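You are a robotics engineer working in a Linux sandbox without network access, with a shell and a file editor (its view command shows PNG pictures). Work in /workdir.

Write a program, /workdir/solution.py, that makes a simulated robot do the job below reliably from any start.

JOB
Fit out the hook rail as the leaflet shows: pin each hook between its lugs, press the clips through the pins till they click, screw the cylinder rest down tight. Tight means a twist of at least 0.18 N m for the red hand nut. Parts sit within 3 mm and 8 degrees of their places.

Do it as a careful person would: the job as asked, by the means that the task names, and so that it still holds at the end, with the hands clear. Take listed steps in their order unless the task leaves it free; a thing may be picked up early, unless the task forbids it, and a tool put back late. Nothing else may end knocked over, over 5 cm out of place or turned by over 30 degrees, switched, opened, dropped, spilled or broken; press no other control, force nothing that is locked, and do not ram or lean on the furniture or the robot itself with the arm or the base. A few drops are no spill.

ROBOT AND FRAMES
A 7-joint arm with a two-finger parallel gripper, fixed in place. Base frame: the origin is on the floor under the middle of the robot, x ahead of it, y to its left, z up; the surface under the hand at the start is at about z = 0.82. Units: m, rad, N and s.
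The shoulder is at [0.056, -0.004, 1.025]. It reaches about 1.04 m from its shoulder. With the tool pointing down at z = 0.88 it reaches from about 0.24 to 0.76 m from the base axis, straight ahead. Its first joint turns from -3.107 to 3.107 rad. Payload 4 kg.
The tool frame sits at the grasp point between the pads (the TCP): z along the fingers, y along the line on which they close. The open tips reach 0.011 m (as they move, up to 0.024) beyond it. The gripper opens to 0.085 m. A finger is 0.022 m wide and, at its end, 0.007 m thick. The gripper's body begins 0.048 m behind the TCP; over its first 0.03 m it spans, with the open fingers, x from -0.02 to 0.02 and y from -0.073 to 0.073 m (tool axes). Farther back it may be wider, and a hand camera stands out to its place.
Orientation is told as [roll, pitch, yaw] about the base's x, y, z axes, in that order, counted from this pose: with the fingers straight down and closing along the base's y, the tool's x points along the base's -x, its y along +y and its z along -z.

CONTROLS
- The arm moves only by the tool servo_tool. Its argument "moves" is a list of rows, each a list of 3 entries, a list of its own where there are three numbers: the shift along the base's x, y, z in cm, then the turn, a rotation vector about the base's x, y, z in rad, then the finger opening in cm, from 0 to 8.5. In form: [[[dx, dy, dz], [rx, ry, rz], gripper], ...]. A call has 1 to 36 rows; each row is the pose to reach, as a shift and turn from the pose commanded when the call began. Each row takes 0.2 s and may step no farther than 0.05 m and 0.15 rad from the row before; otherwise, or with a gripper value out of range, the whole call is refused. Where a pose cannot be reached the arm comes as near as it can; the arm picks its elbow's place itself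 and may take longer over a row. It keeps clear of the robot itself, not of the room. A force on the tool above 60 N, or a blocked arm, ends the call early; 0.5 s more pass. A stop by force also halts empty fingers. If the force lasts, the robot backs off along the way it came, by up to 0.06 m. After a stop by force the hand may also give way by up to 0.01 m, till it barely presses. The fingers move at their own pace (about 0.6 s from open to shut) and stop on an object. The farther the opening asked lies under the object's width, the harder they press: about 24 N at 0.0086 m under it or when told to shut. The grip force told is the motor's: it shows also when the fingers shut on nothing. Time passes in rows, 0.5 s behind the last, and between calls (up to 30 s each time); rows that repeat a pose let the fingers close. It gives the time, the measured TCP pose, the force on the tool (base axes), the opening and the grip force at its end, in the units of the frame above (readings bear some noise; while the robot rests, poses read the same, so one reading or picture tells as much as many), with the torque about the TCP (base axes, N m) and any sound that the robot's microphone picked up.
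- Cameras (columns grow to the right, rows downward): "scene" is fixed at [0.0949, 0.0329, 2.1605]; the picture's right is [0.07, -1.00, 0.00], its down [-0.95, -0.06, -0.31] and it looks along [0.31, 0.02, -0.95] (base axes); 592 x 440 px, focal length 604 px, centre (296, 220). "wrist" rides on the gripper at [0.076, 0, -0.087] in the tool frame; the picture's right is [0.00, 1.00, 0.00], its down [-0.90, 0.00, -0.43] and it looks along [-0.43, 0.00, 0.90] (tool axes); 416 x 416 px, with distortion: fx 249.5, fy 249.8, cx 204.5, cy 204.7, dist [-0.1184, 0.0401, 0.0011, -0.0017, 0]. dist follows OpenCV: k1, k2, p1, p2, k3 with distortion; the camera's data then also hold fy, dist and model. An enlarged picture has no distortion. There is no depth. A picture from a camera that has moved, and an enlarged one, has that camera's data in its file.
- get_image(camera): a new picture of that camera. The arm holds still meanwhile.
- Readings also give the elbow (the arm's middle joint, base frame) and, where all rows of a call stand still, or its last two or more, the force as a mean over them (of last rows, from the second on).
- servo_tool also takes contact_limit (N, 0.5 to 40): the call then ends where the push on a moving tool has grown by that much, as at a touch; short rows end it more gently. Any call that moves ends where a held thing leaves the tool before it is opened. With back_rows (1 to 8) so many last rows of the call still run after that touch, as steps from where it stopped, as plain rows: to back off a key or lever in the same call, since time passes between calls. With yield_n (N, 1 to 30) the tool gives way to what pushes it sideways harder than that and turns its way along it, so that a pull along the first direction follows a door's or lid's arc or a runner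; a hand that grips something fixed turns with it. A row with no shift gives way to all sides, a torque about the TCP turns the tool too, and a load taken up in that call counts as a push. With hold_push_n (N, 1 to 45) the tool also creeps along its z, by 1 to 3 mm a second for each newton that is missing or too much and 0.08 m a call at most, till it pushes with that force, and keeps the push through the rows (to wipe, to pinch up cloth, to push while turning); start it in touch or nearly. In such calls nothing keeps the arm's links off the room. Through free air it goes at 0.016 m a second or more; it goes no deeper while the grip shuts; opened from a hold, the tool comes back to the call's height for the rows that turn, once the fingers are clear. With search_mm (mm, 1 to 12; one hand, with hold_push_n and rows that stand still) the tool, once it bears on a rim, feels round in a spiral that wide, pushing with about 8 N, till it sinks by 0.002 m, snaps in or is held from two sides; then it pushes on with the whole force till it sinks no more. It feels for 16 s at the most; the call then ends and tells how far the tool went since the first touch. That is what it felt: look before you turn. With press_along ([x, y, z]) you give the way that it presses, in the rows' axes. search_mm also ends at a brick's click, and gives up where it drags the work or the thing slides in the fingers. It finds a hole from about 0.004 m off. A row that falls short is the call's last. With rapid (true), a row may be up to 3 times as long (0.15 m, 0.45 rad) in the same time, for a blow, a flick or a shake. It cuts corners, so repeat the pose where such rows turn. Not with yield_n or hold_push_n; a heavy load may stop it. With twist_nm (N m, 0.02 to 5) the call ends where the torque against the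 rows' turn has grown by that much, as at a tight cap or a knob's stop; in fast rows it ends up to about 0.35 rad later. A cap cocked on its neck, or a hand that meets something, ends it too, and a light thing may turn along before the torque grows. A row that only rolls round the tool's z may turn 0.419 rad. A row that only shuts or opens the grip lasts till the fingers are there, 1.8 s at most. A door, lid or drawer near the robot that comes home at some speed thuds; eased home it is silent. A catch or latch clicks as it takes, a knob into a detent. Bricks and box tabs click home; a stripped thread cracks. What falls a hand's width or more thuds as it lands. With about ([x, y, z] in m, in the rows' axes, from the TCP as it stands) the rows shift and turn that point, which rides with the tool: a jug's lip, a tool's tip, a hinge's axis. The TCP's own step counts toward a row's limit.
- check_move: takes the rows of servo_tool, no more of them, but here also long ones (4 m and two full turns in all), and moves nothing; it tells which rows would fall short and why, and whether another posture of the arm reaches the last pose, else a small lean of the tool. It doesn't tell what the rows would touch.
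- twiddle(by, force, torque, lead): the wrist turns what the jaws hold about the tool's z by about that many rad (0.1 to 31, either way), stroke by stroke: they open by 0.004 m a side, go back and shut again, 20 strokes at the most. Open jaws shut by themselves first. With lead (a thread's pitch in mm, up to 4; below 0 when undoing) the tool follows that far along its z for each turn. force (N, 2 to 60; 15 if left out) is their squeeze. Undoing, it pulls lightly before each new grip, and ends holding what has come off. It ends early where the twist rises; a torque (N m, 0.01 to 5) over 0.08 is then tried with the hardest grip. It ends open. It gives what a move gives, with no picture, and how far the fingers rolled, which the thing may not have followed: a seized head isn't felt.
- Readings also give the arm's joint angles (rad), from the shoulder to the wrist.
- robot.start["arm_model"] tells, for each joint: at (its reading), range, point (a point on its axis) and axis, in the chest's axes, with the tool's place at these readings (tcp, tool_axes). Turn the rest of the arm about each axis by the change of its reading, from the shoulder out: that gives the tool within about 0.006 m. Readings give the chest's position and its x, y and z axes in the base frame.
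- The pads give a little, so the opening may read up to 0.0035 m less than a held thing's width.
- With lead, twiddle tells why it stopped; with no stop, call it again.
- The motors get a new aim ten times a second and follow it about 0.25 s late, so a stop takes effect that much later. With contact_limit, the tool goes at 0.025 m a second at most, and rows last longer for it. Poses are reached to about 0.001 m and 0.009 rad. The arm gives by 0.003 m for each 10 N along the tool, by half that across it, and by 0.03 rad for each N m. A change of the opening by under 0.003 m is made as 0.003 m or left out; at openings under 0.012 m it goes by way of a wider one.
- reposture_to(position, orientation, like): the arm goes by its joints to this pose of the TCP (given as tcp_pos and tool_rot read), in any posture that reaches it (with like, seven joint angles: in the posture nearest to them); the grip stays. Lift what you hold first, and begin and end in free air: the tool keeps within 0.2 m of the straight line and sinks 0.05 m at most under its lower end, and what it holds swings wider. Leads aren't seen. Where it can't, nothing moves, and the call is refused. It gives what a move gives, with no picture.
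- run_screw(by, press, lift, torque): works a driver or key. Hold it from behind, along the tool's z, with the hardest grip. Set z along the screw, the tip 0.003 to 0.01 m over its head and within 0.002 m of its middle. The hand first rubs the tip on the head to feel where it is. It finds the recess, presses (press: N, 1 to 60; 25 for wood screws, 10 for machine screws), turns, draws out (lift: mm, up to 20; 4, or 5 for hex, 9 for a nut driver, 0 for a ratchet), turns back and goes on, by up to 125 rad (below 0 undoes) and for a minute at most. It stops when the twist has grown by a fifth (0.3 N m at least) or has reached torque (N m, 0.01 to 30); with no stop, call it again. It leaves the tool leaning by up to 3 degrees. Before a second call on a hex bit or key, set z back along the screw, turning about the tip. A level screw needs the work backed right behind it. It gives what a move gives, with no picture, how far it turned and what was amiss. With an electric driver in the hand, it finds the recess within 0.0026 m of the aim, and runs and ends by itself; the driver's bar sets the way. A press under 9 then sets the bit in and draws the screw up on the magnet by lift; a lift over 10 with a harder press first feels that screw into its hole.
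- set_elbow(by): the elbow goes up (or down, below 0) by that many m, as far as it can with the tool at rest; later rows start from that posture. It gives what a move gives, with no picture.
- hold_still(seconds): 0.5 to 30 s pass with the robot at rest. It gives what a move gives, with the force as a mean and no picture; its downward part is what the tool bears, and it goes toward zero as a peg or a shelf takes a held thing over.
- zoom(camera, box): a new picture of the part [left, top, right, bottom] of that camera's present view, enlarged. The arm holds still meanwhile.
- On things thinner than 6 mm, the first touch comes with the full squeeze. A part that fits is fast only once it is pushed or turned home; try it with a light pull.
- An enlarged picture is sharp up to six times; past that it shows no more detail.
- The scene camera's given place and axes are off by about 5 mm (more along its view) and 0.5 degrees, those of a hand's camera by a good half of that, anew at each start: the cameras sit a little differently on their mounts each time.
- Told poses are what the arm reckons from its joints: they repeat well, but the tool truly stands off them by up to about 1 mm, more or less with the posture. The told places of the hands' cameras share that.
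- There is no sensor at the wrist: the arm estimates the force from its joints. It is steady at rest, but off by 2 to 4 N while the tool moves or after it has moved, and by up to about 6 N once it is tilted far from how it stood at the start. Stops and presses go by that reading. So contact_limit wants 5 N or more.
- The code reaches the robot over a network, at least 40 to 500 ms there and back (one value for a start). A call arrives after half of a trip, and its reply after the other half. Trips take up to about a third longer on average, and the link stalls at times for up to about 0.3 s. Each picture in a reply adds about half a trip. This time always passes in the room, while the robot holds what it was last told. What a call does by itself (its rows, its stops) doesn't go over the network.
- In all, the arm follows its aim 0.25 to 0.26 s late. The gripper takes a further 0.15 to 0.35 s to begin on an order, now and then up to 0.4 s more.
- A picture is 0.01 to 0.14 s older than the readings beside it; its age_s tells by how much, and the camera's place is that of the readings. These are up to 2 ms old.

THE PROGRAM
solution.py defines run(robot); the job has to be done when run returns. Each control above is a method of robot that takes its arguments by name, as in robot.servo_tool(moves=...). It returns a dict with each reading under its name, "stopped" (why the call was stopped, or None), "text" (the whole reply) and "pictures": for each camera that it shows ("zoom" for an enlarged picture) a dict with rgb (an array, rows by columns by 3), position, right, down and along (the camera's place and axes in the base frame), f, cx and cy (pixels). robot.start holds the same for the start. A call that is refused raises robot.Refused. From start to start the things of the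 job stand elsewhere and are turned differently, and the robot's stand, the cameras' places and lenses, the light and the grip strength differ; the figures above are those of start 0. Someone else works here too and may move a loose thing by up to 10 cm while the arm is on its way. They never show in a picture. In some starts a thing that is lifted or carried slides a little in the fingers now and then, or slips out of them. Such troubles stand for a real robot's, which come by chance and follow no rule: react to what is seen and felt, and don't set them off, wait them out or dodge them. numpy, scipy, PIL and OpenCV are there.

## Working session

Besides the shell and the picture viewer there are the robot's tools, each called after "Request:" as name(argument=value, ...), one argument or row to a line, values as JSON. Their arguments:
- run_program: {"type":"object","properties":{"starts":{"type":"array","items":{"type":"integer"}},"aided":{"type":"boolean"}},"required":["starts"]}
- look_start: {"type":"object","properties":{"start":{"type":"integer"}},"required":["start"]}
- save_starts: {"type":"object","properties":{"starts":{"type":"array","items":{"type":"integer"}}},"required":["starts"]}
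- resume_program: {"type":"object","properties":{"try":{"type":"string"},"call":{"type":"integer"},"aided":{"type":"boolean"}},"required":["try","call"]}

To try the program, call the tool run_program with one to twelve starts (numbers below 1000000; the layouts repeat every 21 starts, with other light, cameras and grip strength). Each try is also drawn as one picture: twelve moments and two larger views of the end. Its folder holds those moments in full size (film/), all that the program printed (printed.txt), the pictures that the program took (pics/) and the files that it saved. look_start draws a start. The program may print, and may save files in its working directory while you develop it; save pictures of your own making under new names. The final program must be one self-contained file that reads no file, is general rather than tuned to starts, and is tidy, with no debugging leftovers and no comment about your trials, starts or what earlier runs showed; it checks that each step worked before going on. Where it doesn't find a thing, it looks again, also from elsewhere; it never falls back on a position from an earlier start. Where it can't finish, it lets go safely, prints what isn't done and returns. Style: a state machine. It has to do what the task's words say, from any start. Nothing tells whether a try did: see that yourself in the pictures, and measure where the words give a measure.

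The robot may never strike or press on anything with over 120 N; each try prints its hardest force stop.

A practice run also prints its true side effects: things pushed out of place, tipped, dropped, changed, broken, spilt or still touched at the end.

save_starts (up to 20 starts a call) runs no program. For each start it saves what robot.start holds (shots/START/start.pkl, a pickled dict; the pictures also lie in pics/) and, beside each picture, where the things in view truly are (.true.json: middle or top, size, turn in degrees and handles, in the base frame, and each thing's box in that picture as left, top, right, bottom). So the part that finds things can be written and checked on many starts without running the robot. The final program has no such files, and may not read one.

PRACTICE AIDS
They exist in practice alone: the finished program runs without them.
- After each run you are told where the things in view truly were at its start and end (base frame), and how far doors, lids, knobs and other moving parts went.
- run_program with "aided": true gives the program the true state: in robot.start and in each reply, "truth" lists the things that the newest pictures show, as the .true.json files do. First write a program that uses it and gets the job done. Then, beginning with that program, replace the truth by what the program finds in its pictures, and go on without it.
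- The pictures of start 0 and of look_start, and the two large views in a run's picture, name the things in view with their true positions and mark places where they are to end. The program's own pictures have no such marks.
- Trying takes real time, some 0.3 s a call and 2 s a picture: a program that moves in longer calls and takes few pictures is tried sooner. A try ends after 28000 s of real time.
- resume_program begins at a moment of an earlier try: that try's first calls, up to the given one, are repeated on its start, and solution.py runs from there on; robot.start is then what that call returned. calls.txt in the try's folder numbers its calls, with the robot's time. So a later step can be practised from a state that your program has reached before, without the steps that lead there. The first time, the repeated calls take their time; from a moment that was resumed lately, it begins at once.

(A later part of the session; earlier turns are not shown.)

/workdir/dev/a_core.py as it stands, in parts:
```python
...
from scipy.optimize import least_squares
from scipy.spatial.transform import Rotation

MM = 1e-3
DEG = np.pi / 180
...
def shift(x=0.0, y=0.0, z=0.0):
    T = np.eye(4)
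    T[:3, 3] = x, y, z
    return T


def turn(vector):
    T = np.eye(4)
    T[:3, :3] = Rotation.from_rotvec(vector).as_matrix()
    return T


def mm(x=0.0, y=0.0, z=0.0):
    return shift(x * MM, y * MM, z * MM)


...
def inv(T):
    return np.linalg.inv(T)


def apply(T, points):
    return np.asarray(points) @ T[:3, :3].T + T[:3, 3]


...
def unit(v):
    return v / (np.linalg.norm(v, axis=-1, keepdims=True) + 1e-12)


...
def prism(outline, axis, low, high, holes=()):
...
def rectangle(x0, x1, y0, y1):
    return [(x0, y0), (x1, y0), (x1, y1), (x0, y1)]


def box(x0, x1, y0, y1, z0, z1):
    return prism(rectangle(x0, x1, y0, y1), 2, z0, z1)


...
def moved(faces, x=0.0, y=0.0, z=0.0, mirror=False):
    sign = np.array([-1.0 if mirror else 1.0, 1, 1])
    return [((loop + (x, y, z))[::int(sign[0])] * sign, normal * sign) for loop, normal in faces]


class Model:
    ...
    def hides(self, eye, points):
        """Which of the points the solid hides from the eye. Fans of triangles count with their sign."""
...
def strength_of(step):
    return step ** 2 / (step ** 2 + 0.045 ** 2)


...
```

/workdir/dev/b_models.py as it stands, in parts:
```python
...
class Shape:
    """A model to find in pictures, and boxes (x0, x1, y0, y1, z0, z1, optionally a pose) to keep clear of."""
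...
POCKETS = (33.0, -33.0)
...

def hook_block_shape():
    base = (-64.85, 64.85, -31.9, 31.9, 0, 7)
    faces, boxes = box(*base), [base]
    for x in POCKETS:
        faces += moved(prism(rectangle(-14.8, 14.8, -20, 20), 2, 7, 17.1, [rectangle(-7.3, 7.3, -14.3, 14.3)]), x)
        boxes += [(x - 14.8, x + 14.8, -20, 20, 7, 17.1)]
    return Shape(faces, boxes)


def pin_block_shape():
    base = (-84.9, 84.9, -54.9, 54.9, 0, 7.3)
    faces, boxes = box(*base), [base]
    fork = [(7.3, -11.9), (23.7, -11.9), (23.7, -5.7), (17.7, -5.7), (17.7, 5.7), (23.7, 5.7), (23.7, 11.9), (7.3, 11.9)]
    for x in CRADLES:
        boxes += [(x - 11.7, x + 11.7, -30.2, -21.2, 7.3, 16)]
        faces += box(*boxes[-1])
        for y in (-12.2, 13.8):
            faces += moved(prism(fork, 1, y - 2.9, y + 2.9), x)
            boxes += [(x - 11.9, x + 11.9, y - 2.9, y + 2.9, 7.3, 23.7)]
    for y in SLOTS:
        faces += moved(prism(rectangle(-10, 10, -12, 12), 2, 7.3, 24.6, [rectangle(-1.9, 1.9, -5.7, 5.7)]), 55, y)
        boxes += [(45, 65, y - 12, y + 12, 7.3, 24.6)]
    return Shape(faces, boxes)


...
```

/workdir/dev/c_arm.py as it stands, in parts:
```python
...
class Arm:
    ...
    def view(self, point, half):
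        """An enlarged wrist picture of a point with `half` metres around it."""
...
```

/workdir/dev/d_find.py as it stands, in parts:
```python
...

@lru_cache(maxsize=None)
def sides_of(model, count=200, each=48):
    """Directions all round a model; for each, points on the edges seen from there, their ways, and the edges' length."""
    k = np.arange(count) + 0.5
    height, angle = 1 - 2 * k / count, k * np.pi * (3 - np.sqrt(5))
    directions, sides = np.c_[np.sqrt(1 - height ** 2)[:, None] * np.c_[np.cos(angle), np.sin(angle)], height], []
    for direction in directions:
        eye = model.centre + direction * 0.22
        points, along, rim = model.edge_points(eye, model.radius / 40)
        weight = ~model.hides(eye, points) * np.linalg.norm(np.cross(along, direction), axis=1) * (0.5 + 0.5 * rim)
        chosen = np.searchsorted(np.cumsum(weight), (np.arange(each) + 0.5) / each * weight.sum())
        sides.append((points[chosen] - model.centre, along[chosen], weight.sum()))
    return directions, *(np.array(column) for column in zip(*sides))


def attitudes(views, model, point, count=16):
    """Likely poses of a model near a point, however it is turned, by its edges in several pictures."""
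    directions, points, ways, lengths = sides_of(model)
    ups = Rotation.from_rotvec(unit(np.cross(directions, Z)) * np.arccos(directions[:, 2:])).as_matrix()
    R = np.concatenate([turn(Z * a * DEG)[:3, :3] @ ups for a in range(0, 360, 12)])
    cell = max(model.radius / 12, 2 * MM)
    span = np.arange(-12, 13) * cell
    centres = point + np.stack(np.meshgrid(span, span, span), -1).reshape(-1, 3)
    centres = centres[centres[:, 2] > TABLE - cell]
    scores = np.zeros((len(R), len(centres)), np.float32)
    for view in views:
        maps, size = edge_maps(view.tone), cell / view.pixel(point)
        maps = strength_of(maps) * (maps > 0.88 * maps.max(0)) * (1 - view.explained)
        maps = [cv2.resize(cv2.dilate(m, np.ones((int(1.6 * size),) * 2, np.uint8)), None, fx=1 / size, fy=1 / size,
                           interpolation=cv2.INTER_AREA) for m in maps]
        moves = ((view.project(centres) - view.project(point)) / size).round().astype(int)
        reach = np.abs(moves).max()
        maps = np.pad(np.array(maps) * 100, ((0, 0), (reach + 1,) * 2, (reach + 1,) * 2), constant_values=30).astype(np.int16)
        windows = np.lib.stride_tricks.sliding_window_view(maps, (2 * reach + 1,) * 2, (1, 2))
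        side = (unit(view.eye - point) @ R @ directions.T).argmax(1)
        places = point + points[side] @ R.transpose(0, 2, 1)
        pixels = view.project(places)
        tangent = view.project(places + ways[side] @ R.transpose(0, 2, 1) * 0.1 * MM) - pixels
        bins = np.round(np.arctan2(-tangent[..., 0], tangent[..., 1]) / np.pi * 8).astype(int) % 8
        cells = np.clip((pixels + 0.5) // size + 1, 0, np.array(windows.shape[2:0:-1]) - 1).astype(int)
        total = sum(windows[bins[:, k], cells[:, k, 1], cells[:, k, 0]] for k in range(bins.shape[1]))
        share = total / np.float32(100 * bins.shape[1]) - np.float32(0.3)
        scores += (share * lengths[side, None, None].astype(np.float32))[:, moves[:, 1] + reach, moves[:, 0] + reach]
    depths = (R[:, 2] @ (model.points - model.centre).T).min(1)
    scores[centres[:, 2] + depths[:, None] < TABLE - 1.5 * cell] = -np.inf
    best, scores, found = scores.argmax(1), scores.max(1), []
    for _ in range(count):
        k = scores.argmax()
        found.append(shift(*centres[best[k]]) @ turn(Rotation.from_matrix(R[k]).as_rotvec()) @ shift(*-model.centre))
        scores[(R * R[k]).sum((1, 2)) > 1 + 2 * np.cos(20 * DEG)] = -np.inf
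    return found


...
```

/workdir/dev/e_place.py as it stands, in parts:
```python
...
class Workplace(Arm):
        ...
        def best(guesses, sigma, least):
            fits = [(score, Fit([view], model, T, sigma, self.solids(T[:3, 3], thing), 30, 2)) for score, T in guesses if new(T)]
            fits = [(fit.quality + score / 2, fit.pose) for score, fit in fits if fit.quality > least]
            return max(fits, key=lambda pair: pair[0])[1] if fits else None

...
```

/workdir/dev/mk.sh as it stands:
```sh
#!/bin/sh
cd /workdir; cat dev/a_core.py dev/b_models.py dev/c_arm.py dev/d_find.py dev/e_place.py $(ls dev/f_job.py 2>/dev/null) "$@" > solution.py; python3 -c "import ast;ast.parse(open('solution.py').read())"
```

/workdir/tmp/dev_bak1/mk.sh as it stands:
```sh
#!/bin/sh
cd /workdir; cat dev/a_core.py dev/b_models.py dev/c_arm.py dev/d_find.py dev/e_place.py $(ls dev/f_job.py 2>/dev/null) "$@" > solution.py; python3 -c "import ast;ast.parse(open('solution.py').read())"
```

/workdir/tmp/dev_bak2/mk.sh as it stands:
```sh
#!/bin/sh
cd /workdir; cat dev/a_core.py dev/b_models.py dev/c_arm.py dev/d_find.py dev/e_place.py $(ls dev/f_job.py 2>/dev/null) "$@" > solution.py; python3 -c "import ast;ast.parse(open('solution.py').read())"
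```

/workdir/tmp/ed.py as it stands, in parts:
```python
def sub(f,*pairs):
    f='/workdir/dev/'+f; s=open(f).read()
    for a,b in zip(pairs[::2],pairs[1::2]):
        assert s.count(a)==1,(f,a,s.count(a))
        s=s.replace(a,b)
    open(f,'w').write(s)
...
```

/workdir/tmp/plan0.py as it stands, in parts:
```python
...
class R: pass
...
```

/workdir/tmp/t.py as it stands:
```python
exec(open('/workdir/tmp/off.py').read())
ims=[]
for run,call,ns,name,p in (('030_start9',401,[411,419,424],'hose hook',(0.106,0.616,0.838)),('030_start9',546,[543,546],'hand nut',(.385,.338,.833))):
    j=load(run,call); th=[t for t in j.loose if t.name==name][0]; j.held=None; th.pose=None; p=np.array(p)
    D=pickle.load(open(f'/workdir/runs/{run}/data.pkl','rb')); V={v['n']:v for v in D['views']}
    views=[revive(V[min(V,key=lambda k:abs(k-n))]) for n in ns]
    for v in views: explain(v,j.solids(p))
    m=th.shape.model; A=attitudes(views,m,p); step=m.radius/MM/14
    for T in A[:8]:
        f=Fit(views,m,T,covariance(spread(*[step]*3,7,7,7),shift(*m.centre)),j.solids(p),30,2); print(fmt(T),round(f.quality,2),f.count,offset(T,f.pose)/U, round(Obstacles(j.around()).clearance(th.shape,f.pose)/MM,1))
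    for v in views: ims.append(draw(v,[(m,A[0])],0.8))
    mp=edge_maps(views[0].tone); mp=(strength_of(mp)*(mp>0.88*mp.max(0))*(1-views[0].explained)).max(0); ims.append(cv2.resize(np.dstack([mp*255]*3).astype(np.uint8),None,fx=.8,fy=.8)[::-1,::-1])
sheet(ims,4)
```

```bash
cd /workdir; sed -n 290,560p dev/f_job.py; cat dev/dbg.py dev/drop.py tmp/off.py dev/res.sh
```

```text
                best = self.best_grasp(part.pose, onward, out=0 * Z)
                if best:
                    self.goals = onward
                    self.grasp, self.gap = best
                    return True
            best = self.best_grasp(part.pose, self.goals, out=(short - seat.run) * seat.way if engaged else 25 * MM * Z)
            if best:
                self.grasp, self.gap = best
                return False
        raise Trouble(f"there is no way to take the {part.name}")

    def way_up(self):
        """Tool poses that lift the held part, after drawing it from under the rail if need be."""
        obstacles, low = Obstacles(self.around(self.part.holder)), shift(z=8 * MM) @ self.pose
        least = min(self.room(obstacles, low) - 1 * MM, 3 * MM)
        for distance, a in product((0, 15, 30, 45, 60), np.arange(12) * 30 * DEG):
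            aside = mm(distance * np.cos(a), distance * np.sin(a)) @ low
            poses = between(low, aside, 8 * MM) + between(aside, shift(z=0.07) @ aside, 8 * MM)
            if all(self.room(obstacles, T) > least for T in poses) and self.kinematics.strain(aside) < 1:
                return [low, aside, shift(z=18 * MM) @ aside] if distance else [shift(z=18 * MM) @ low]
        return [shift(z=18 * MM) @ low]

    # ------------------------------------------------------------ small moves and looks

    def creep(self, end, limit, step=1.5):
        """Moves the tool slowly to a pose; tells whether a touch of `limit` N stopped it."""
        stopped = self.follow(between(self.pose, end, step * MM, 0.03), contact_limit=limit)
        if stopped and "as much as was asked" not in stopped:
            raise Trouble(f"the arm stopped ({stopped})")
        return bool(stopped)

    def feel_round(self, way):
        """Leads a part that bears on a rim round in a widening spiral, with a growing push along the way."""
        side = unit(np.cross(way, self.pose[:3, 1]))
        turns = np.arange(24)[:, None]
        steps = way * np.minimum(1 + 0.7 * turns, 6) + np.minimum(0.5 + 0.15 * turns, 2) * (
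            side * np.cos(0.8 * turns) + np.cross(way, side) * np.sin(0.8 * turns))
        self.ease()
        self.glide([mm(*step) @ self.pose for step in [*steps, way * 6]])

    def slide_in(self):
        """Pushes the part along the way of its goal, feeling past rims; tells how far before the goal it stopped."""
        goal, step = self.goal, self.step
        beyond = 0 if goal.way[2] > -0.5 and not goal.final else 6 if self.part in [*self.pins, *self.hooks] and goal.final else 3.5
        for tries_left in (2, 1, 0):
            distance = goal.short(self.pose @ self.hold) + beyond * MM
            self.creep(shift(*(goal.way * distance)) @ self.pose, step.push if goal.snug else 5)
            short = goal.short(self.pose @ self.hold)
            if short < step.slack or not (tries_left and goal.snug) or self.part in self.clips:
                break
            self.feel_round(goal.way)
            if goal.short(self.pose @ self.hold) > short - 1 * MM:
                break
        return short

    def see_hold(self):
        """Measures how the part sits in the fingers; it may have slid down, swung or rolled between the pads."""
        model, pads = self.part.shape.model, shift(*apply(self.hold, self.grasp.point))
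        view = self.view(apply(self.pose @ self.hold, model.centre), model.radius + 16 * MM)
        others = self.solids(self.pose[:3, 3], self.part)
        down = pads @ turn(Y * np.arctan2(-view.tool[2, 0], -view.tool[2, 2]))
        rolls = (0, -14, 14, -28, 28) if self.part in self.clips else (0,)
        slid = [(down @ mm(z=way) @ turn(Y * swing * DEG) @ turn(X * roll * DEG) @ inv(down) @ self.hold, spread(1.2, 0.7, 3, 4, 7, 2))
                for way, swing, roll in product((1, 6, 11, 16, 21), (0, -18, 18), rolls)]
        fits = [Fit([view], model, view.tool @ hold, covariance(sigma, inv(hold) @ down), others, 60)
                for hold, sigma in [(self.hold, spread(0.7, 0.7, 0.7, 2, 2, 1.5)), *slid]]
        fit = max(fits, key=lambda f: (f.count > 40) * (f.quality + 0.04 * (f is fits[0])))
        if fit.quality < SEEN + 0.1:
            raise Trouble(f"the {self.part.name} was not made out in the fingers")
        self.hold = inv(view.tool) @ fit.pose

    def choose_goal(self, goals):
        """Takes the best of the goals for the part as it is held; tells whether any would do."""
        self.daring += 0.3
        best = self.best_goal(goals, self.hold, self.grasp.width)
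        self.daring -= 0.3
        if best:
            _, self.goal, self.gap = best
        return bool(best)

    def let_go(self):
        """Opens the fingers a little and draws the hand back."""
        self.ease()
        if self.held:
            self.held.pose, self.held = self.pose @ self.hold, None
        self.back = self.pose @ mm(z=-BACK_OFF)
        self.grip(self.gap)
        self.move(self.back, 8 * MM)
        self.back = None

    # ------------------------------------------------------------ the states

    def survey(self):
        """Finds the rail, sets the camera right against it, and takes a first look at the loose things."""
        scene, base = View(self.robot.start["pictures"]["scene"]), self.kinematics.shoulder
        middle = self.kinematics.bearing(scene.on_level(scene.size / 2, TABLE))
        self.move(shift(z=max(HIGH - self.pose[2, 3], 0.01)) @ self.pose)
        for bearing in middle + np.array([0, 25, -25, 50, -50]) * DEG:
            spot = np.r_[base[:2] + 0.54 * np.array([np.cos(bearing), np.sin(bearing)]), TABLE]
            self.reposture(looking_at(spot, bearing, 0, 0.5, 0))
            pads = self.see_pads()
            if self.see_rail(self.view(spot, 1)):
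                break
        else:
            raise Trouble("the rail was not found")
        self.measure_rail(pads)
        for x, y, slant in [(0, -70, 0), (-290, -60, 0), (290, -60, 0), (150, -260, 0), (-150, -260, 0),
                            (-90, 0, -40), (90, 0, -40), (150, 100, 0), (-150, 100, 0)]:
            view = self.look_down_on(apply(self.rail.pose, np.array([x, y, 0]) * MM), slant * DEG)
            if view and not slant:
                self.review(view)
            if view:
                self.keep_picture(view)
        near, far = sorted(self.steps[1:5:3], key=lambda step: np.linalg.norm((self.rail.pose @ step.seat)[:2, 3]))
        if self.at_home(near.part) and not self.at_home(far.part):
            near.part.pose, far.part.pose = far.part.pose, near.part.pose
        self.surveyed = True
        return self.choose

    def choose(self):
        """Takes up the first step of the leaflet that is not done."""
        self.step = next((step for step in self.steps if not step.part.fitted), None)
        self.setbacks = 0
        return self.find if self.step else self.finish

    def find(self):
        self.locate(self.part)
        return self.judge

    def check(self):
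        """Looks at the part where it was let go."""
        return self.judge if self.inspect(self.part) else self.find

    def judge(self):
        self.part.fitted = self.seated(self.step) and (self.step.fast or self.part not in [*self.clips, self.nut])
        return self.choose if self.part.fitted else self.pick if self.step.attempts < PATIENCE else self.finish

    def pick(self):
        part, seat, engaged = self.part, self.seat(self.step), self.engaged()
        push_on = self.plan()
        self.grip(self.gap)
        self.travel(part.pose @ self.grasp.tool @ mm(z=-BACK_OFF))
        if not self.still_there(part):
            raise Trouble(f"the {part.name} is no longer where it was")
        T, self.back = part.pose @ self.grasp.tool, self.pose
        self.aim(T @ mm(z=-BACK_OFF + 5), T[:3, 2], np.zeros(3), 0.55)
        if self.creep(T, 8, 3):
            raise Trouble(f"the fingers met something on their way to the {part.name}")
        if part in self.clips and slant_of(part.pose @ DOWN) > 70 * DEG:
            self.glide([mm(z=-2) @ T])
        self.grip(0)
        if not -4 < self.opening - self.grasp.width < 2.5:
            raise Trouble(f"the fingers did not close on the {part.name} as they should")
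        self.held, self.hold, self.back = part, inv(self.pose) @ part.pose, None
        self.step.attempts, self.setbacks = self.step.attempts + 1, 0
        if push_on:
            return self.tighten if part is self.nut else self.push_on
        for T in [shift(*(seat.short(part.pose) - seat.run) * seat.way) @ self.pose] if engaged else self.way_up():
            if self.creep(T, 15, 4):
                self.let_go()
                raise Trouble(f"the {part.name} is caught on something")
        return self.carry

    def carry(self):
        """Brings the part before its goal, and makes sure there how it is held."""
        self.see_hold()
        for _ in range(4):
            if not self.choose_goal([g for g in self.goals if not g.snug or self.setbacks < 3]):
                raise Trouble(f"there is no way to set the {self.part.name} down as it is held")
            before = shift(z=8 * MM) @ self.goal.before(self.goal.run)
            self.travel(before @ inv(self.hold))
            self.see_hold()
            if np.linalg.norm(offset(before, self.pose @ self.hold) / spread(4, 4, 4, 6, 6, 6)) < 1 and self.choose_goal([self.goal]):
                return self.set_down
        raise Trouble(f"the {self.part.name} keeps shifting in the fingers")

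    def push_on(self):
        """Goes on with a part that was left on its way into its seat, and lets go of it where it ends."""
        self.goal = self.goals[0]
        self.creep(self.goal.before(self.goal.run) @ inv(self.hold), 10)
        if self.slide_in() < self.step.slack and self.part in self.clips:
            return self.press
        self.let_go()
        return self.check

    def set_down(self):
        """Lines the part up and slides it along the way into its goal."""
        goal = self.goal
        start, self.back = goal.before(goal.run) @ inv(self.hold), self.pose
        if self.creep(start, 6, 4):
            raise Trouble(f"the {self.part.name} met something before its place")
        self.aim(start, goal.way, apply(self.hold, self.step.lead), 0.3)
        short = self.slide_in()
        if goal.snug and short > self.step.slack:
            self.ease()
            self.creep(start, 25, 3)
            raise Trouble(f"the {self.part.name} stuck {short / MM:.0f} mm before its seat")
        self.back = None
        if goal.final and self.part is self.nut:
            return self.tighten
        if goal.final and self.part in self.clips and slant_of(self.pose) < 33 * DEG:
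            return self.press
        self.let_go()
        return self.check

    def press(self):
        """Presses the clip ever harder until it clicks, or slides too far in the fingers."""
        self.heard, level = "", self.pose[2, 3]
        for _ in range(12):
            depth = np.clip((11 - self.force[2]) * 0.8, 2, 8)
            stopped = self.follow(between(self.pose, mm(z=-depth) @ self.pose, 2 * MM))
            if stopped or self.heard or level - self.pose[2, 3] > 5 * MM or self.force[2] > 22:
                break
        self.step.fast = "snap" in self.heard or "click" in self.heard
        self.let_go()
        return self.check

    def tighten(self):
        """Takes the nut high on its knob, and runs it down its thread until the twist says that it is tight."""
        self.ease()
        self.nut.pose, self.held = self.pose @ self.hold, None
        self.grip(self.grasp.width + 9)
        start = placed(*self.seat(self.step).pose[:2, 3], self.nut.pose[2, 3] + 8 * MM, twist(self.pose @ DOWN)) @ DOWN
        self.glide([start @ mm(z=-reach_of_tips(self.grasp.width))])
        level = self.pose[2, 3]
        for _ in range(6):
            stopped = self.call("twiddle", by=12.5, force=20, torque=TIGHT, lead=1.25)
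            self.order = self.opening
            if stopped:
                break
        self.nut.pose = shift(z=self.pose[2, 3] - level) @ self.nut.pose
        self.step.fast, self.gap = "torque asked for" in (stopped or ""), 42
        self.let_go()
        return self.check

    def recover(self):
        """Gets the hand free after a trouble, and goes on from what it then holds."""
        if self.held and self.opening < max(self.grasp.width - 5, 0.7):
            self.held.pose, self.held = self.pose @ self.hold, None
            self.part.lose()
        if not self.held and self.order < self.gap:
            self.grip(self.gap)
        if self.back is not None:
            back, self.back = self.back, None
            self.move(back, 8 * MM)
        if self.held:
            return self.carry if self.setbacks < 5 and self.step.attempts < PATIENCE else self.put_aside
        if self.setbacks > 8 or self.step and self.step.attempts >= PATIENCE:
            return self.finish
        return self.find if self.step else self.choose if self.surveyed else self.survey

    def put_aside(self):
        """Lowers the part, just as it is held, on to a free spot of the table, or else on to what is below."""
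        level = lowest(self.part.shape, self.pose @ self.hold)
        above = shift(*(self.free_spot()[:3, 3] - [*self.pose[:2, 3], level - 0.04])) @ self.pose
        legs = self.route(above)
        if legs:
            self.travel(above, legs)
        self.creep(shift(z=TABLE - self.pose[2, 3]) @ self.pose, 6, 3)
        self.let_go()
        return self.check

    def finish(self):
        """Takes the hand clear of the work."""
        if self.surveyed:
            self.look_down_on(self.rail.pose[:3, 3])
        return None


def run(robot):
    Job(robot).run()

# ======== dev only
import time,pickle,sys,os,warnings
warnings.filterwarnings("ignore",message="Gimbal")
np.set_printoptions(precision=2,suppress=True,linewidth=200); U=spread(1,1,1,1,1,1)
import signal
_T0=time.time()
def _alarm(*a): raise SystemError('watchdog alarm')
try: signal.signal(signal.SIGALRM,_alarm); signal.alarm(3300)
except Exception as e: print('no alarm',e)
_LOG=open('log.txt','w',buffering=1); _N=[0]; _ARM=[None]; _FITS=[]; _VIEWS=[]; _HUNTS=[]
def note(*a): print(f"[{_N[0]}]",*a,file=_LOG)
def fmt(T): return np.r_[T[:3,3]*1000,Rotation.from_matrix(T[:3,:3]).as_euler('xyz',degrees=True)].round(2)
_NAMES={id(v.model):k for k,v in list(globals().items()) if isinstance(v,Shape)}; _NAMES[id(OPEN_PADS)]='PADS'
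_fi=Fit.__init__
def _f(self,views,model,guess,prior,*a,**k):
    _fi(self,views,model,guess,prior,*a,**k); n=_NAMES.get(id(model)); _FITS.append(([v.n for v in views],n,guess,self.pose,self.quality))
    if sys._getframe(1).f_code.co_name not in ('<listcomp>','<genexpr>','spot','gone','tell_hooks_apart','measure_rail') and (not a or len(a)<3):
        note('  fit',n,[v.n for v in views],round(self.quality,2),self.count,'d',offset(guess,self.pose)/U)
Fit.__init__=_f
_vw=Arm.view
def _v(self,*a):
    _N[0]+=1; v=_vw(self,*a); v.n=_N[0]; v.opening=self.opening; _VIEWS.append(v); _ARM[0]=self; return v
Arm.view=_v
_cl=Arm.call
def _c(self,name,**k):
    if time.time()-_T0>3000 or _N[0]>2500: raise SystemError('watchdog')
    _N[0]+=1; q0=np.array(self.reading['joint angles']); s=_cl(self,name,**k); r=self.reading
    if name=='set_elbow' or (s and 'out of reach' in s): note('  joints',q0,'->',np.array(r['joint angles']),'model',self.kinematics.joints(self.pose))
    ex={q:r[q] for q in r if q not in ('t','tcp_pos','tool_rot','force','torque','opening','finger_force','joint angles','elbow','chest position','chest axes','text','pictures','stopped','truth','mean force') and 'joints allow' not in q and 'stopped in' not in q}
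    if s or ex or name=='twiddle' or np.linalg.norm(self.force)>5: note('  call',name,{q:x for q,x in k.items() if q!='moves'},'stop:',s and s.replace('the force on the tool changed by as much as was asked','touch').replace('stopped in ',''),ex,'F',self.force,'M',np.array(r['torque']),'w',round(self.opening,1))
    return s
Arm.call=_c
_tv=Workplace.travel
def _t(self,goal,legs=None):
    _tv(self,goal,legs); q=np.array(self.reading['joint angles']); e=self.kinematics.joints(goal)
    if abs(q[2])>1.3: note('  swivel q',q,'model',e)
Workplace.travel=_t
def dump():
    pickle.dump(dict(views=[{k:x for k,x in v.__dict__.items() if k not in('tone','occluders','explained')} for v in _VIEWS],fits=_FITS,hunts=_HUNTS),open('data.pkl','wb'))

_SN={}
def _snap(j,name):
    th=[j.rail,j.leaflet,*j.loose]
    _SN.setdefault(_N[0],pickle.dumps(dict(state=name,things=[(t.pose,t.last_seen,t.fitted) for t in th],fast=[s.fast for s in j.steps],step=j.steps.index(j.step) if j.step else None,held=j.held is not None,
       reading={k:j.reading[k] for k in ('tcp_pos','tool_rot','opening','joint angles')},grasp=j.grasp and j.grasp.__dict__,goal=j.goal and j.goal.__dict__,attempts=[s.attempts for s in j.steps],rest={k:getattr(j,k) for k in 'owed bias mount order hold back gap daring setbacks surveyed'.split()})))
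    pickle.dump(_SN,open('snaps.pkl','wb'))
def _wrap(name):
    f=getattr(Job,name)
    def g(self,*a,**k):
        t=time.time(); p=self.step.part if self.step else None
        note('==',name,p.name if p else '','t',round(self.reading['t'])); _snap(self,name)
        try: r=f(self,*a,**k)
        except Trouble as e: note('!! TROUBLE',e); raise
        if name=='judge': note('  seat miss',offset(self.seat(self.step).pose,p.pose)/U if np.linalg.norm(offset(self.seat(self.step).pose,p.pose)[:3])<.05 else fmt(p.pose),'fitted',p.fitted)
        if name=='survey': note('  mount',offset(np.eye(4),self.mount)/U,'rail',fmt(self.rail.pose),'missing',[t.name for t in self.loose if t.pose is None])
        return r
    g.__name__=name; setattr(Job,name,g)
for _n in 'survey find check judge pick carry push_on set_down press tighten recover put_aside finish'.split(): _wrap(_n)
_bg=Job.best_grasp
def _b(self,pose,goals,*a,**k):
    t=time.time(); r=_bg(self,pose,goals,*a,**k)
    if r and not a: note('  grasp',r[0].args,'gap',round(r[1]),'slant',round(slant_of(self.part.pose@r[0].tool)/DEG),round(time.time()-t,1),'s')
    return r
Job.best_grasp=_b
_gi=Grasp.__init__
def _g(self,*a,**k): _gi(self,*a,**k); self.args=[np.round(x,1).tolist() for x in a]+list(k.items())
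Grasp.__init__=_g
_cr=Job.creep
def _c2(self,end,*a):
    r=_cr(self,end,*a)
    if self.held and self.goal and sys._getframe(1).f_code.co_name=='slide_in': note('  part vs goal',offset(self.goal.pose,self.pose@self.hold)/U)
    return r
Job.creep=_c2
_sh=Job.see_hold
def _s(self):
    h=self.hold; v=_sh(self); c=shift(*apply(h,self.grasp.point)); note('  hold change (tool axes)',offset(c,self.hold@inv(h)@c)/U,'w',round(self.opening,1),'grip',self.reading['finger_force'],'q',round(max(f[4] for f in _FITS[-80:] if f[0]==_FITS[-1][0]),2)); return v
Job.see_hold=_s
_ba=Workplace.best_attitude
def _ba2(self,thing,views,point):
    t=time.time(); n=len(_FITS); r=_ba(self,thing,views,point); _HUNTS.append(dict(thing=thing.name,views=[v.n for v in views],point=point,poses=[t.pose for t in [self.rail,self.leaflet,*self.loose]],result=r))
    note('  discern',thing.name,[v.n for v in views],(point*1000).round(),'q',sorted([round(f[4],2) for f in _FITS[-8:]])[::-1][:4],None if r is None else fmt(r),round(time.time()-t,1),'s'); return r
Workplace.best_attitude=_ba2
_ne=new_edges
def new_edges(view,earlier,hidden,size):
    r=_ne(view,earlier,hidden,size); _HUNTS.append(dict(view=view.n,earlier=earlier.n,hidden=hidden,size=size)); note('  changes',view.n,'vs',earlier.n,[(round(l*1000),p.tolist()) for l,p in r]); return r
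for _n in ('feel_round','unwind'):
    def _w(self,*a,_f=getattr(Job,_n),_n=_n): note('  >>',_n,np.array(self.reading['joint angles']) if _n=='unwind' else ''); return _f(self,*a)
    setattr(Job,_n,_w)
_cg=Job.choose_goal
def _cg2(self,e):
    o=self.goal; r=_cg(self,e)
    if r and not self.goal.final: note('  goal cost',self.goal.cost)
    return r
Job.choose_goal=_cg2
_run=run
def run(robot):
    try:
        if 'RESUME' in globals():
            import json; robot.start['pictures']['wrist']=dict(json.load(open(RESUME[0]+'/pics/000_wrist.json')),rgb=cv2.imread(RESUME[0]+'/pics/000_wrist.png'))
            d=pickle.loads(pickle.load(open(RESUME[0]+'/snaps.pkl','rb'))[RESUME[1]]); j=Job(robot); j.__dict__.update(d['rest']); _N[0]=RESUME[1]
            for t,(t.pose,t.last_seen,t.fitted) in zip([j.rail,j.leaflet,*j.loose],d['things']): pass
            for s,s.fast in zip(j.steps,d['fast']): pass
            j.step=j.steps[d['step']] if d['step'] is not None else None; j.held=j.part if d['held'] else None
            for k,C in (('grasp',Grasp),('goal',Goal)):
                if d[k]: o=C.__new__(C); o.__dict__.update(d[k]); setattr(j,k,o)
            if j.step and j.part.pose is not None: j.goals=j.list_goals()
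            first=[getattr(j,d['state'])]; real=j.survey; j.survey=lambda: first.pop() if first else real
            if 'EXPERIMENT' in globals(): EXPERIMENT(j)
            else: j.run()
        else: _run(robot)
    finally: dump()

# ======== dev only: every part is dropped once on its way
_RNG=[None]; _DONE=set(); _COUNT=[None]
_cl2=Arm.call
def _c3(self,name,**k):
    if _RNG[0] is None: _RNG[0]=np.random.default_rng(int(abs(self.reading['tcp_pos'][0])*1e5)+SEED)
    held=getattr(self,'held',None)
    if name=='servo_tool' and held is not None and held.name not in _DONE and any(w in held.name for w in WHICH):
        callers=[sys._getframe(i).f_code.co_name for i in range(1,7)]
        if 'travel' in callers or 'creep' in callers and 'pick' in callers:
            if _COUNT[0] is None: _COUNT[0]=int(_RNG[0].integers(5,45))
            rows=k['moves']; n=_COUNT[0]
            last='travel' in callers and np.linalg.norm((self.pose@self.hold)[:3,3]+np.array(rows[-1][0])/100-self.goal.before(self.goal.run)[:3,3])<0.015
            if n<len(rows) or last:
                n=min(n,len(rows)-1); w=self.opening/10+0.7
                k['moves']=rows[:n]+[[r[0],r[1],w] for r in (rows[n:]+rows[-1:]*5)[:5]]
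                _DONE.add(held.name); _COUNT[0]=None
                _cl2(self,name,**k); note('  DROPPED',held.name,'at',fmt(self.pose)[:3],self.reading.get('heard'))
                _cl2(self,'servo_tool',moves=[[[0,0,0],[0,0,0],0]]*4); self.owed=np.zeros(3)
                return 'the held thing left the tool'
            _COUNT[0]-=len(rows)
    return _cl2(self,name,**k)
Arm.call=_c3
# go on with the next step when one is given up
_fin=Job.finish
def _fin2(self):
    if self.step and not self.part.fitted:
        note('  GIVEN UP',self.part.name); print('given up',self.part.name); k=self.steps.index(self.step)
        for s in self.steps[k:3 if k<3 else 6 if k<6 else 8]:
            s.part.fitted=True
        return self.choose
    return _fin(self)
Job.finish=_fin2
_lo=Workplace.locate
def _lo2(self,thing):
    st=self.stations; self.stations=lambda: sorted(st(),key=lambda s:np.linalg.norm(s-(thing.last_seen if thing.last_seen is not None else s)))[:3] if thing.name in _DONE else st()
    try: return _lo(self,thing)
    finally: del self.stations
Workplace.locate=_lo2
_rec=Job.recover
def _rec2(self):
    r=_rec(self)
    return self.finish if self.setbacks>2 and not self.held else r
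Job.recover=_rec2
# offline: j=load(run,call)
exec(open('/workdir/tmp/plan0.py').read())
def load(run,call):
    d0=sorted(glob.glob(f'/workdir/runs/{run}*'))[-1]; n=int(d0.split('start')[-1])
    j=job(n if os.path.exists(f'/workdir/shots/{n}') else n%21); d=pickle.loads(pickle.load(open(d0+'/snaps.pkl','rb'))[call]); j.__dict__.update(d['rest'])
    for t,(t.pose,t.last_seen,t.fitted) in zip([j.rail,j.leaflet,*j.loose],d['things']): pass
    for s,s.fast in zip(j.steps,d['fast']): pass
    j.step=j.steps[d['step']] if d['step'] is not None else None; j.held=j.part if d['held'] else None
    for k,C in (('grasp',Grasp),('goal',Goal)):
        if d[k]: o=C.__new__(C); o.__dict__.update(d[k]); setattr(j,k,o)
    if 'reading' in d: j.reading=d['reading']
    else:
        v=[v for v in pickle.load(open(d0+'/data.pkl','rb'))['views'] if v['n']<=call][-1]; T=v['tool']; j.bias=np.zeros(3)
        j.reading={'tcp_pos':T[:3,3],'tool_rot':Rotation.from_matrix((T@DOWN)[:3,:3]).as_euler('xyz'),'opening':v['opening']*MM,'joint angles':j.kinematics.joints(T)}
    if j.step and j.part.pose is not None: j.goals=j.list_goals()
    return j
#!/bin/sh
# res.sh RUNPREFIX CALL [extra files]
cd /workdir; d=$(ls -d /workdir/runs/$1* | tail -1); echo "RESUME=('$d',$2)" > tmp/res.py; shift; shift; dev/mk.sh dev/dbg.py tmp/res.py "$@"; echo $d
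```

```bash
cd /workdir; cat tmp/ed.py; cp -r dev tmp/dev_bak3; cat > tmp/e.py <<'EOF'
exec(open('/workdir/tmp/ed.py').read())
sub('dev/a_core.py','from scipy.spatial.transform import Rotation','from scipy.spatial import cKDTree\nfrom scipy.spatial.transform import Rotation')
sub('dev/b_models.py','''def hook_block_shape():
    base = (-64.85, 64.85, -31.9, 31.9, 0, 7)
    faces, boxes = box(*base), [base]
    for x in POCKETS:
        faces += moved(prism(rectangle(-14.8, 14.8, -20, 20), 2, 7, 17.1, [rectangle(-7.3, 7.3, -14.3, 14.3)]), x)
        boxes += [(x - 14.8, x + 14.8, -20, 20, 7, 17.1)]
    return Shape(faces, boxes)
''','''def pocket(x, y, outer, inner, low, high):
    """Faces and boxes of four walls round a point, given by their outer and inner half sizes."""
    (a, b), (c, d) = outer, inner
    faces = moved(prism(rectangle(-a, a, -b, b), 2, low, high, [rectangle(-c, c, -d, d)]), x, y)
    walls = [(c, a, -b, b), (-a, -c, -b, b), (-a, a, d, b), (-a, a, -b, -d)]
    return faces, [(*wall, low, high, mm(x, y)) for wall in walls]


def hook_block_shape():
    base = (-64.85, 64.85, -31.9, 31.9, 0, 7)
    faces, boxes = box(*base), [base]
    for x in POCKETS:
        sides, walls = pocket(x, 0, (14.8, 20), (7.3, 14.3), 7, 17.1)
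        faces, boxes = faces + sides, boxes + walls
    return Shape(faces, boxes)
''','''        faces += moved(prism(rectangle(-10, 10, -12, 12), 2, 7.3, 24.6, [rectangle(-1.9, 1.9, -5.7, 5.7)]), 55, y)
        boxes += [(45, 65, y - 12, y + 12, 7.3, 24.6)]
''','''        sides, walls = pocket(55, y, (10, 12), (1.9, 5.7), 7.3, 24.6)
        faces, boxes = faces + sides, boxes + walls
''')
sub('dev/d_find.py','''        weight = ~model.hides(eye, points) * np.linalg.norm(np.cross(along, direction), axis=1) * (0.5 + 0.5 * rim)
''','''        seen = ~model.hides(eye, points) & (np.abs(along @ direction) < 0.95)
        points, along, rim = points[seen], along[seen], rim[seen]
        flat, way = np.cross(points, direction), unit(np.cross(along, direction))
        crowd = (np.linalg.norm(flat[:, None] - flat, axis=2) < 1.5 * cell_of(model)) & (np.abs(way @ way.T) > 0.9)
        weight = (0.5 + 0.5 * rim) / np.maximum(crowd.sum(1), 2 * cell_of(model) / (model.radius / 40))
''','''@lru_cache(maxsize=None)
def sides_of(''','''def cell_of(model):
    return max(model.radius / 12, 2 * MM)


@lru_cache(maxsize=None)
def sides_of(''','''    cell = max(model.radius / 12, 2 * MM)
    span''','''    cell = cell_of(model)
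    span''','''        maps = strength_of(maps) * (maps > 0.88 * maps.max(0)) * (1 - view.explained)
''','''        crests = maps > 0.88 * cv2.dilate(maps.max(0), np.ones((3, 3), np.uint8))
        maps = strength_of(maps) * crests * (1 - 0.8 * view.explained)
''','''    best, scores, found = scores.argmax(1), scores.max(1), []
    for _ in range(count):
        k = scores.argmax()
        found.append(shift(*centres[best[k]]) @ turn(Rotation.from_matrix(R[k]).as_rotvec()) @ shift(*-model.centre))
        scores[(R * R[k]).sum((1, 2)) > 1 + 2 * np.cos(20 * DEG)] = -np.inf
    return found
''','''    corners, found = cKDTree(model.points), []
    for k in np.argsort(-scores.max(1))[:600]:
        T = shift(*centres[scores[k].argmax()]) @ turn(Rotation.from_matrix(R[k]).as_rotvec()) @ shift(*-model.centre)
        if all(corners.query(apply(inv(S) @ T, model.points[::3]))[0].max() > model.radius / 4 for S in found):
            found.append(T)
            if len(found) == count:
                break
    return found
''')
EOF
python3 tmp/e.py; dev/mk.sh; cat tmp/plan0.py; time python3 tmp/t.py
```

```text
def sub(f,*pairs):
    f='/workdir/dev/'+f; s=open(f).read()
    for a,b in zip(pairs[::2],pairs[1::2]):
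        assert s.count(a)==1,(f,a,s.count(a))
        s=s.replace(a,b)
    open(f,'w').write(s)
def cut(f,a,b,new):
    f='/workdir/dev/'+f; s=open(f).read(); assert s.count(a)==1,(a,s.count(a)); i=s.index(a); j=s.index(b,i) if b else len(s); open(f,'w').write(s[:i]+new+s[j:])
exec(open('/workdir/dev/tools.py').read())
class R: pass
def job(n):
    r=R(); r.start=pickle.load(open(f'/workdir/shots/{n}/start.pkl','rb')); return Job(r)
def P(x,y,z,a,b,c):
    T=mm(x,y,z); T[:3,:3]=Rotation.from_euler('xyz',(a,b,c),degrees=True).as_matrix(); return T
_gi=Grasp.__init__
def _g(self,*a,**k): _gi(self,*a,**k); self.args=[np.round(x,1).tolist() for x in a]+list(k.items())
Grasp.__init__=_g
[116.73 637.22 848.1   45.69  68.59  20.06] 0.1 995 [ 8.97  3.9   5.32  5.95 -7.88 -4.85] -7.7
[125.94 641.56 842.57  14.37  52.1   -4.95] 0.09 794 [ 4.43  2.33 -2.82 -1.3  -7.02  2.58] -14.6
[118.42 638.06 841.55  80.96   9.29 -28.06] 0.71 692 [ 1.51  0.37  0.67  2.62 -6.68  8.42] -9.7
[123.56 639.   842.36 -14.79  57.82 -44.2 ] 0.1 960 [ 3.88  1.66 -2.17 -2.82 -5.4   0.48] -13.6
[120.58 639.27 849.21 -45.27  51.82 -82.9 ] 0.11 1185 [ 1.82  1.13  3.69  8.17 -0.64 11.5 ] -2.2
[125.47 631.1  858.3  -23.3   79.02 -43.3 ] 0.12 1163 [ 4.83  3.01 -0.05 12.67 -8.28 -5.46] 5.0
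[131.43 628.64 857.57 144.45  68.74 117.78] 0.1 981 [ 3.13  2.8   0.31  6.68 -7.24  5.22] -4.3
[119.34 641.34 835.86  76.18 -10.35 -32.12] 0.7 699 [  3.59   4.3    4.94   6.84   0.48 -10.44] -9.6
[381.03 342.71 830.54  62.37 -16.35  50.06] 0.23 834 [-1.5   0.43 -1.15  8.56  4.74 -7.47] -1.1
[ 379.5   340.6   840.97 -163.63   34.05 -177.67] 0.19 963 [ 0.73 -0.29 -1.5   4.35 -8.97 -0.5 ] -2.3
[381.08 342.88 830.74 -26.11 -61.75 159.79] 0.25 850 [  2.51   0.5   -2.28   1.94 -13.     7.29] -0.7
[379.72 338.91 841.47 173.84  31.8  158.61] 0.18 935 [-1.47  1.18  0.32 11.3  -0.82  1.96] -3.1
[378.86 339.98 840.67 157.25  33.95 125.21] 0.19 1002 [ 0.45  0.05 -2.55  1.86 -4.23  4.87] -1.6
[376.13 339.83 842.07 144.54 -30.06  39.96] 0.17 974 [-0.22 -0.79  0.61 -5.23 -2.65  4.36] -3.6
[373.47 336.85 841.57 131.6   -9.39  75.3 ] 0.17 976 [ 0.53  0.25  0.06 -1.55 -2.98  0.95] -2.3
[ 376.25  340.52  841.97 -134.05    1.75 -112.13] 0.18 982 [ 0.05  0.37  0.33  1.16 -0.8   1.12] -2.5Traceback (most recent call last):
  File "/workdir/tmp/e.py", line 2, in <module>
    sub('dev/a_core.py','from scipy.spatial.transform import Rotation','from scipy.spatial import cKDTree\nfrom scipy.spatial.transform import Rotation')
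    ~~~^^^^^^^^^^^^^^^^^^^^^^^^^^^^^^^^^^^^^^^^^^^^^^^^^^^^^^^^^^^^^^^^^^^^^^^^^^^^^^^^^^^^^^^^^^^^^^^^^^^^^^^^^^^^^^^^^^^^^^^^^^^^^^^^^^^^^^^^^^^^^^^^^^
  File "<string>", line 2, in sub
FileNotFoundError: [Errno 2] No such file or directory: '/workdir/dev/dev/a_core.py'

real	0m8.463s
user	0m9.247s
sys	0m1.521s
```

```bash
cd /workdir; sed -i "s#sub('dev/#sub('#" tmp/e.py; python3 tmp/e.py; dev/mk.sh; time python3 tmp/t.py
```

```text
[118.42 638.06 841.55  80.96   9.29 -28.06] 0.71 692 [ 1.51  0.37  0.67  2.62 -6.68  8.42] -1.3
[123.57 634.5  839.45  76.18 -10.35 -44.12] 0.7 696 [-4.02  2.7   1.88  7.87 12.24 -8.23] -1.3
[112.27 639.5  832.5   68.58   1.62 -22.89] 0.31 656 [ 3.06  4.27  1.48 11.98 -7.94 -1.07] -5.0
[124.59 633.53 837.28 -99.52  77.78 140.75] 0.16 731 [ 0.43  3.1   0.26  4.44 -4.16 -2.13] -9.0
[120.62 636.36 843.01  90.44  49.53 -22.13] 0.14 638 [ 0.05  5.59  0.93  3.37 -1.66  8.57] -1.8
[111.27 641.72 833.73  84.44 -55.39 -38.94] 0.2 639 [ 0.06 -1.35 -1.36  0.81  0.15 -6.28] -11.2
[123.82 639.04 850.12  93.3   17.04 -29.96] 0.36 717 [ 0.73 -6.11  4.26 -8.09 -4.93 14.38] -1.5
[132.82 639.68 832.94  18.19  21.32 -20.55] 0.11 933 [ 0.26 -0.82 -2.21 -3.22 -3.44 -2.85] -13.0
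[ 377.61  344.76  833.45  -95.08  -59.46 -128.06] 0.53 852 [-0.52  0.66 -0.44  1.57  1.63 -1.76] -1.2
[ 374.91  345.74  834.45  -98.37    5.3  -126.14] 0.53 854 [-0.34  1.45  2.46  8.35  5.98 -5.21] -1.0
[ 377.3   344.25  831.55  -80.08   32.69 -123.69] 0.26 877 [-0.7  -0.8  -0.88 -3.17  2.13 -7.75] -2.4
[ 378.66  345.59  831.35  -74.83  -50.91 -151.98] 0.52 873 [  2.14   0.53  -0.28   1.6  -12.32  -7.08] -1.0
[ 373.44  344.19  837.26 -103.43  -14.32 -125.92] 0.39 866 [-3.3   2.84  2.76 10.9   2.66 14.35] -1.1
[ 382.06  343.32  823.03  -33.74  -17.05 -174.79] 0.19 1027 [-2.74  0.99 -0.85 -1.71  3.22 -2.46] -5.5
[ 377.79  343.99  836.56 -110.81   -2.15 -128.88] 0.23 863 [ 0.01 -0.86 -0.34 -1.35  1.67  3.04] -2.6
[ 376.71  345.74  833.95  -96.12  -26.97 -138.12] 0.44 851 [-0.41  1.31  1.16  7.41 -7.46 21.68] -1.8
real	0m11.890s
user	0m15.146s
sys	0m2.003s
```

```bash
cd /workdir; cat tmp/feas.py; cat dev/tools.py; ls runs | tail -20; ls runs/030_start10 | head -20
```

```text
exec(open('/workdir/tmp/off.py').read())
rng=np.random.default_rng(0)
for run in sys.argv[2:]:
    S=pickle.load(open(sorted(glob.glob(f'/workdir/runs/{run}*'))[-1]+'/snaps.pkl','rb')); c=sorted(S)[1]
    for st in map(int,sys.argv[1]):
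        j=load(run,c); j.step=j.steps[st]
        for s in j.steps[:st]: s.part.pose=j.rail.pose@s.seat; s.part.fitted=True
        p=j.part; res=[]
        for li,lie in enumerate(p.lies):
            out=''
            for n in range(6):
                while True:
                    T=placed(*(j.rail.pose@mm(rng.uniform(-250,250),rng.uniform(-200,-30)))[:2,3],TABLE,rng.uniform(0,6.28))@lie
                    if Obstacles(j.around(p),0).clearance(p.shape,T)>0.012: break
                p.pose=T; t=time.time()
                try:
                    j.plan(); g=j.best_goal(j.goals,inv(j.grasp.tool),j.grasp.width); out+=f'{g[1].cost:.0f}'+('!' if j.daring else '')+(f'({time.time()-t:.0f}s)' if time.time()-t>4 else '')+' '
                except Trouble: out+=f'X({np.linalg.norm(T[:2,3]):.2f}) '
            res.append(out)
        print(run[-7:],p.name,' | '.join(res),flush=True)
import pickle,glob,json,os,sys,time,warnings
warnings.filterwarnings("ignore",message="Gimbal")
for f in ('a_core','b_models','c_arm','d_find','e_place','f_job'):
    if os.path.exists(f'/workdir/dev/{f}.py'): exec(compile(open(f'/workdir/dev/{f}.py').read(),f,'exec'))
np.set_printoptions(precision=2,suppress=True,linewidth=170)
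U=spread(1,1,1,1,1,1)
def revive(d):
    v=View.__new__(View); v.explained=None; v.__dict__.update(d)
    v.tone=np.log(cv2.GaussianBlur(v.rgb.astype(np.float32),(0,0),0.9)+25)
    v.occluders=[(hand_shape(round(v.opening)).model,v.tool)] if hasattr(v,'opening') else []
    return v
def draw(view,objs,sc=1.3,label='',flip=True,gamma=0.75,gap=3.0):
    im=cv2.resize((255*(view.rgb/255.)**gamma).astype(np.uint8),None,fx=sc,fy=sc,interpolation=cv2.INTER_CUBIC)
    cols=[(0,255,0),(255,0,255),(0,255,255),(255,0,0),(0,0,255),(255,255,0)]
    for k,(m,T) in enumerate(objs):
        o=Outline(view,m,T,[x for j,x in enumerate(objs) if j!=k],gap=gap)
        for p in (o.pixels+.5)*sc-.5: cv2.circle(im,tuple(int(round(x*16)) for x in p),int(8*max(sc*.7,1)),cols[k%6],-1,cv2.LINE_AA,4)
    if flip: im=np.ascontiguousarray(im[::-1,::-1])
    cv2.putText(im,label,(3,14),0,0.5,(0,255,0),1)
    return im
def sheet(ims,nc,name='/workdir/tmp/a.png'):
    ims=list(ims)
    while len(ims)%nc: ims.append(ims[0]*0)
    cv2.imwrite(name,np.vstack([np.hstack(ims[i:i+nc]) for i in range(0,len(ims),nc)])[...,::-1])
def fmt(T): return np.r_[T[:3,3]*1000,Rotation.from_matrix(T[:3,:3]).as_euler('xyz',degrees=True)]
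021_start0
022_start0
023_start0
024_start0
025_start0
025_start8
026_start0
026_start8
027_start1
027_start2
027_start3
027_start4
027_start5
027_start8
028_start3
029_start3
030_start0
030_start10
030_start7
030_start9
calls.txt
data.pkl
film
film.png
log.txt
pics
printed.txt
snaps.pkl
solution.py
```

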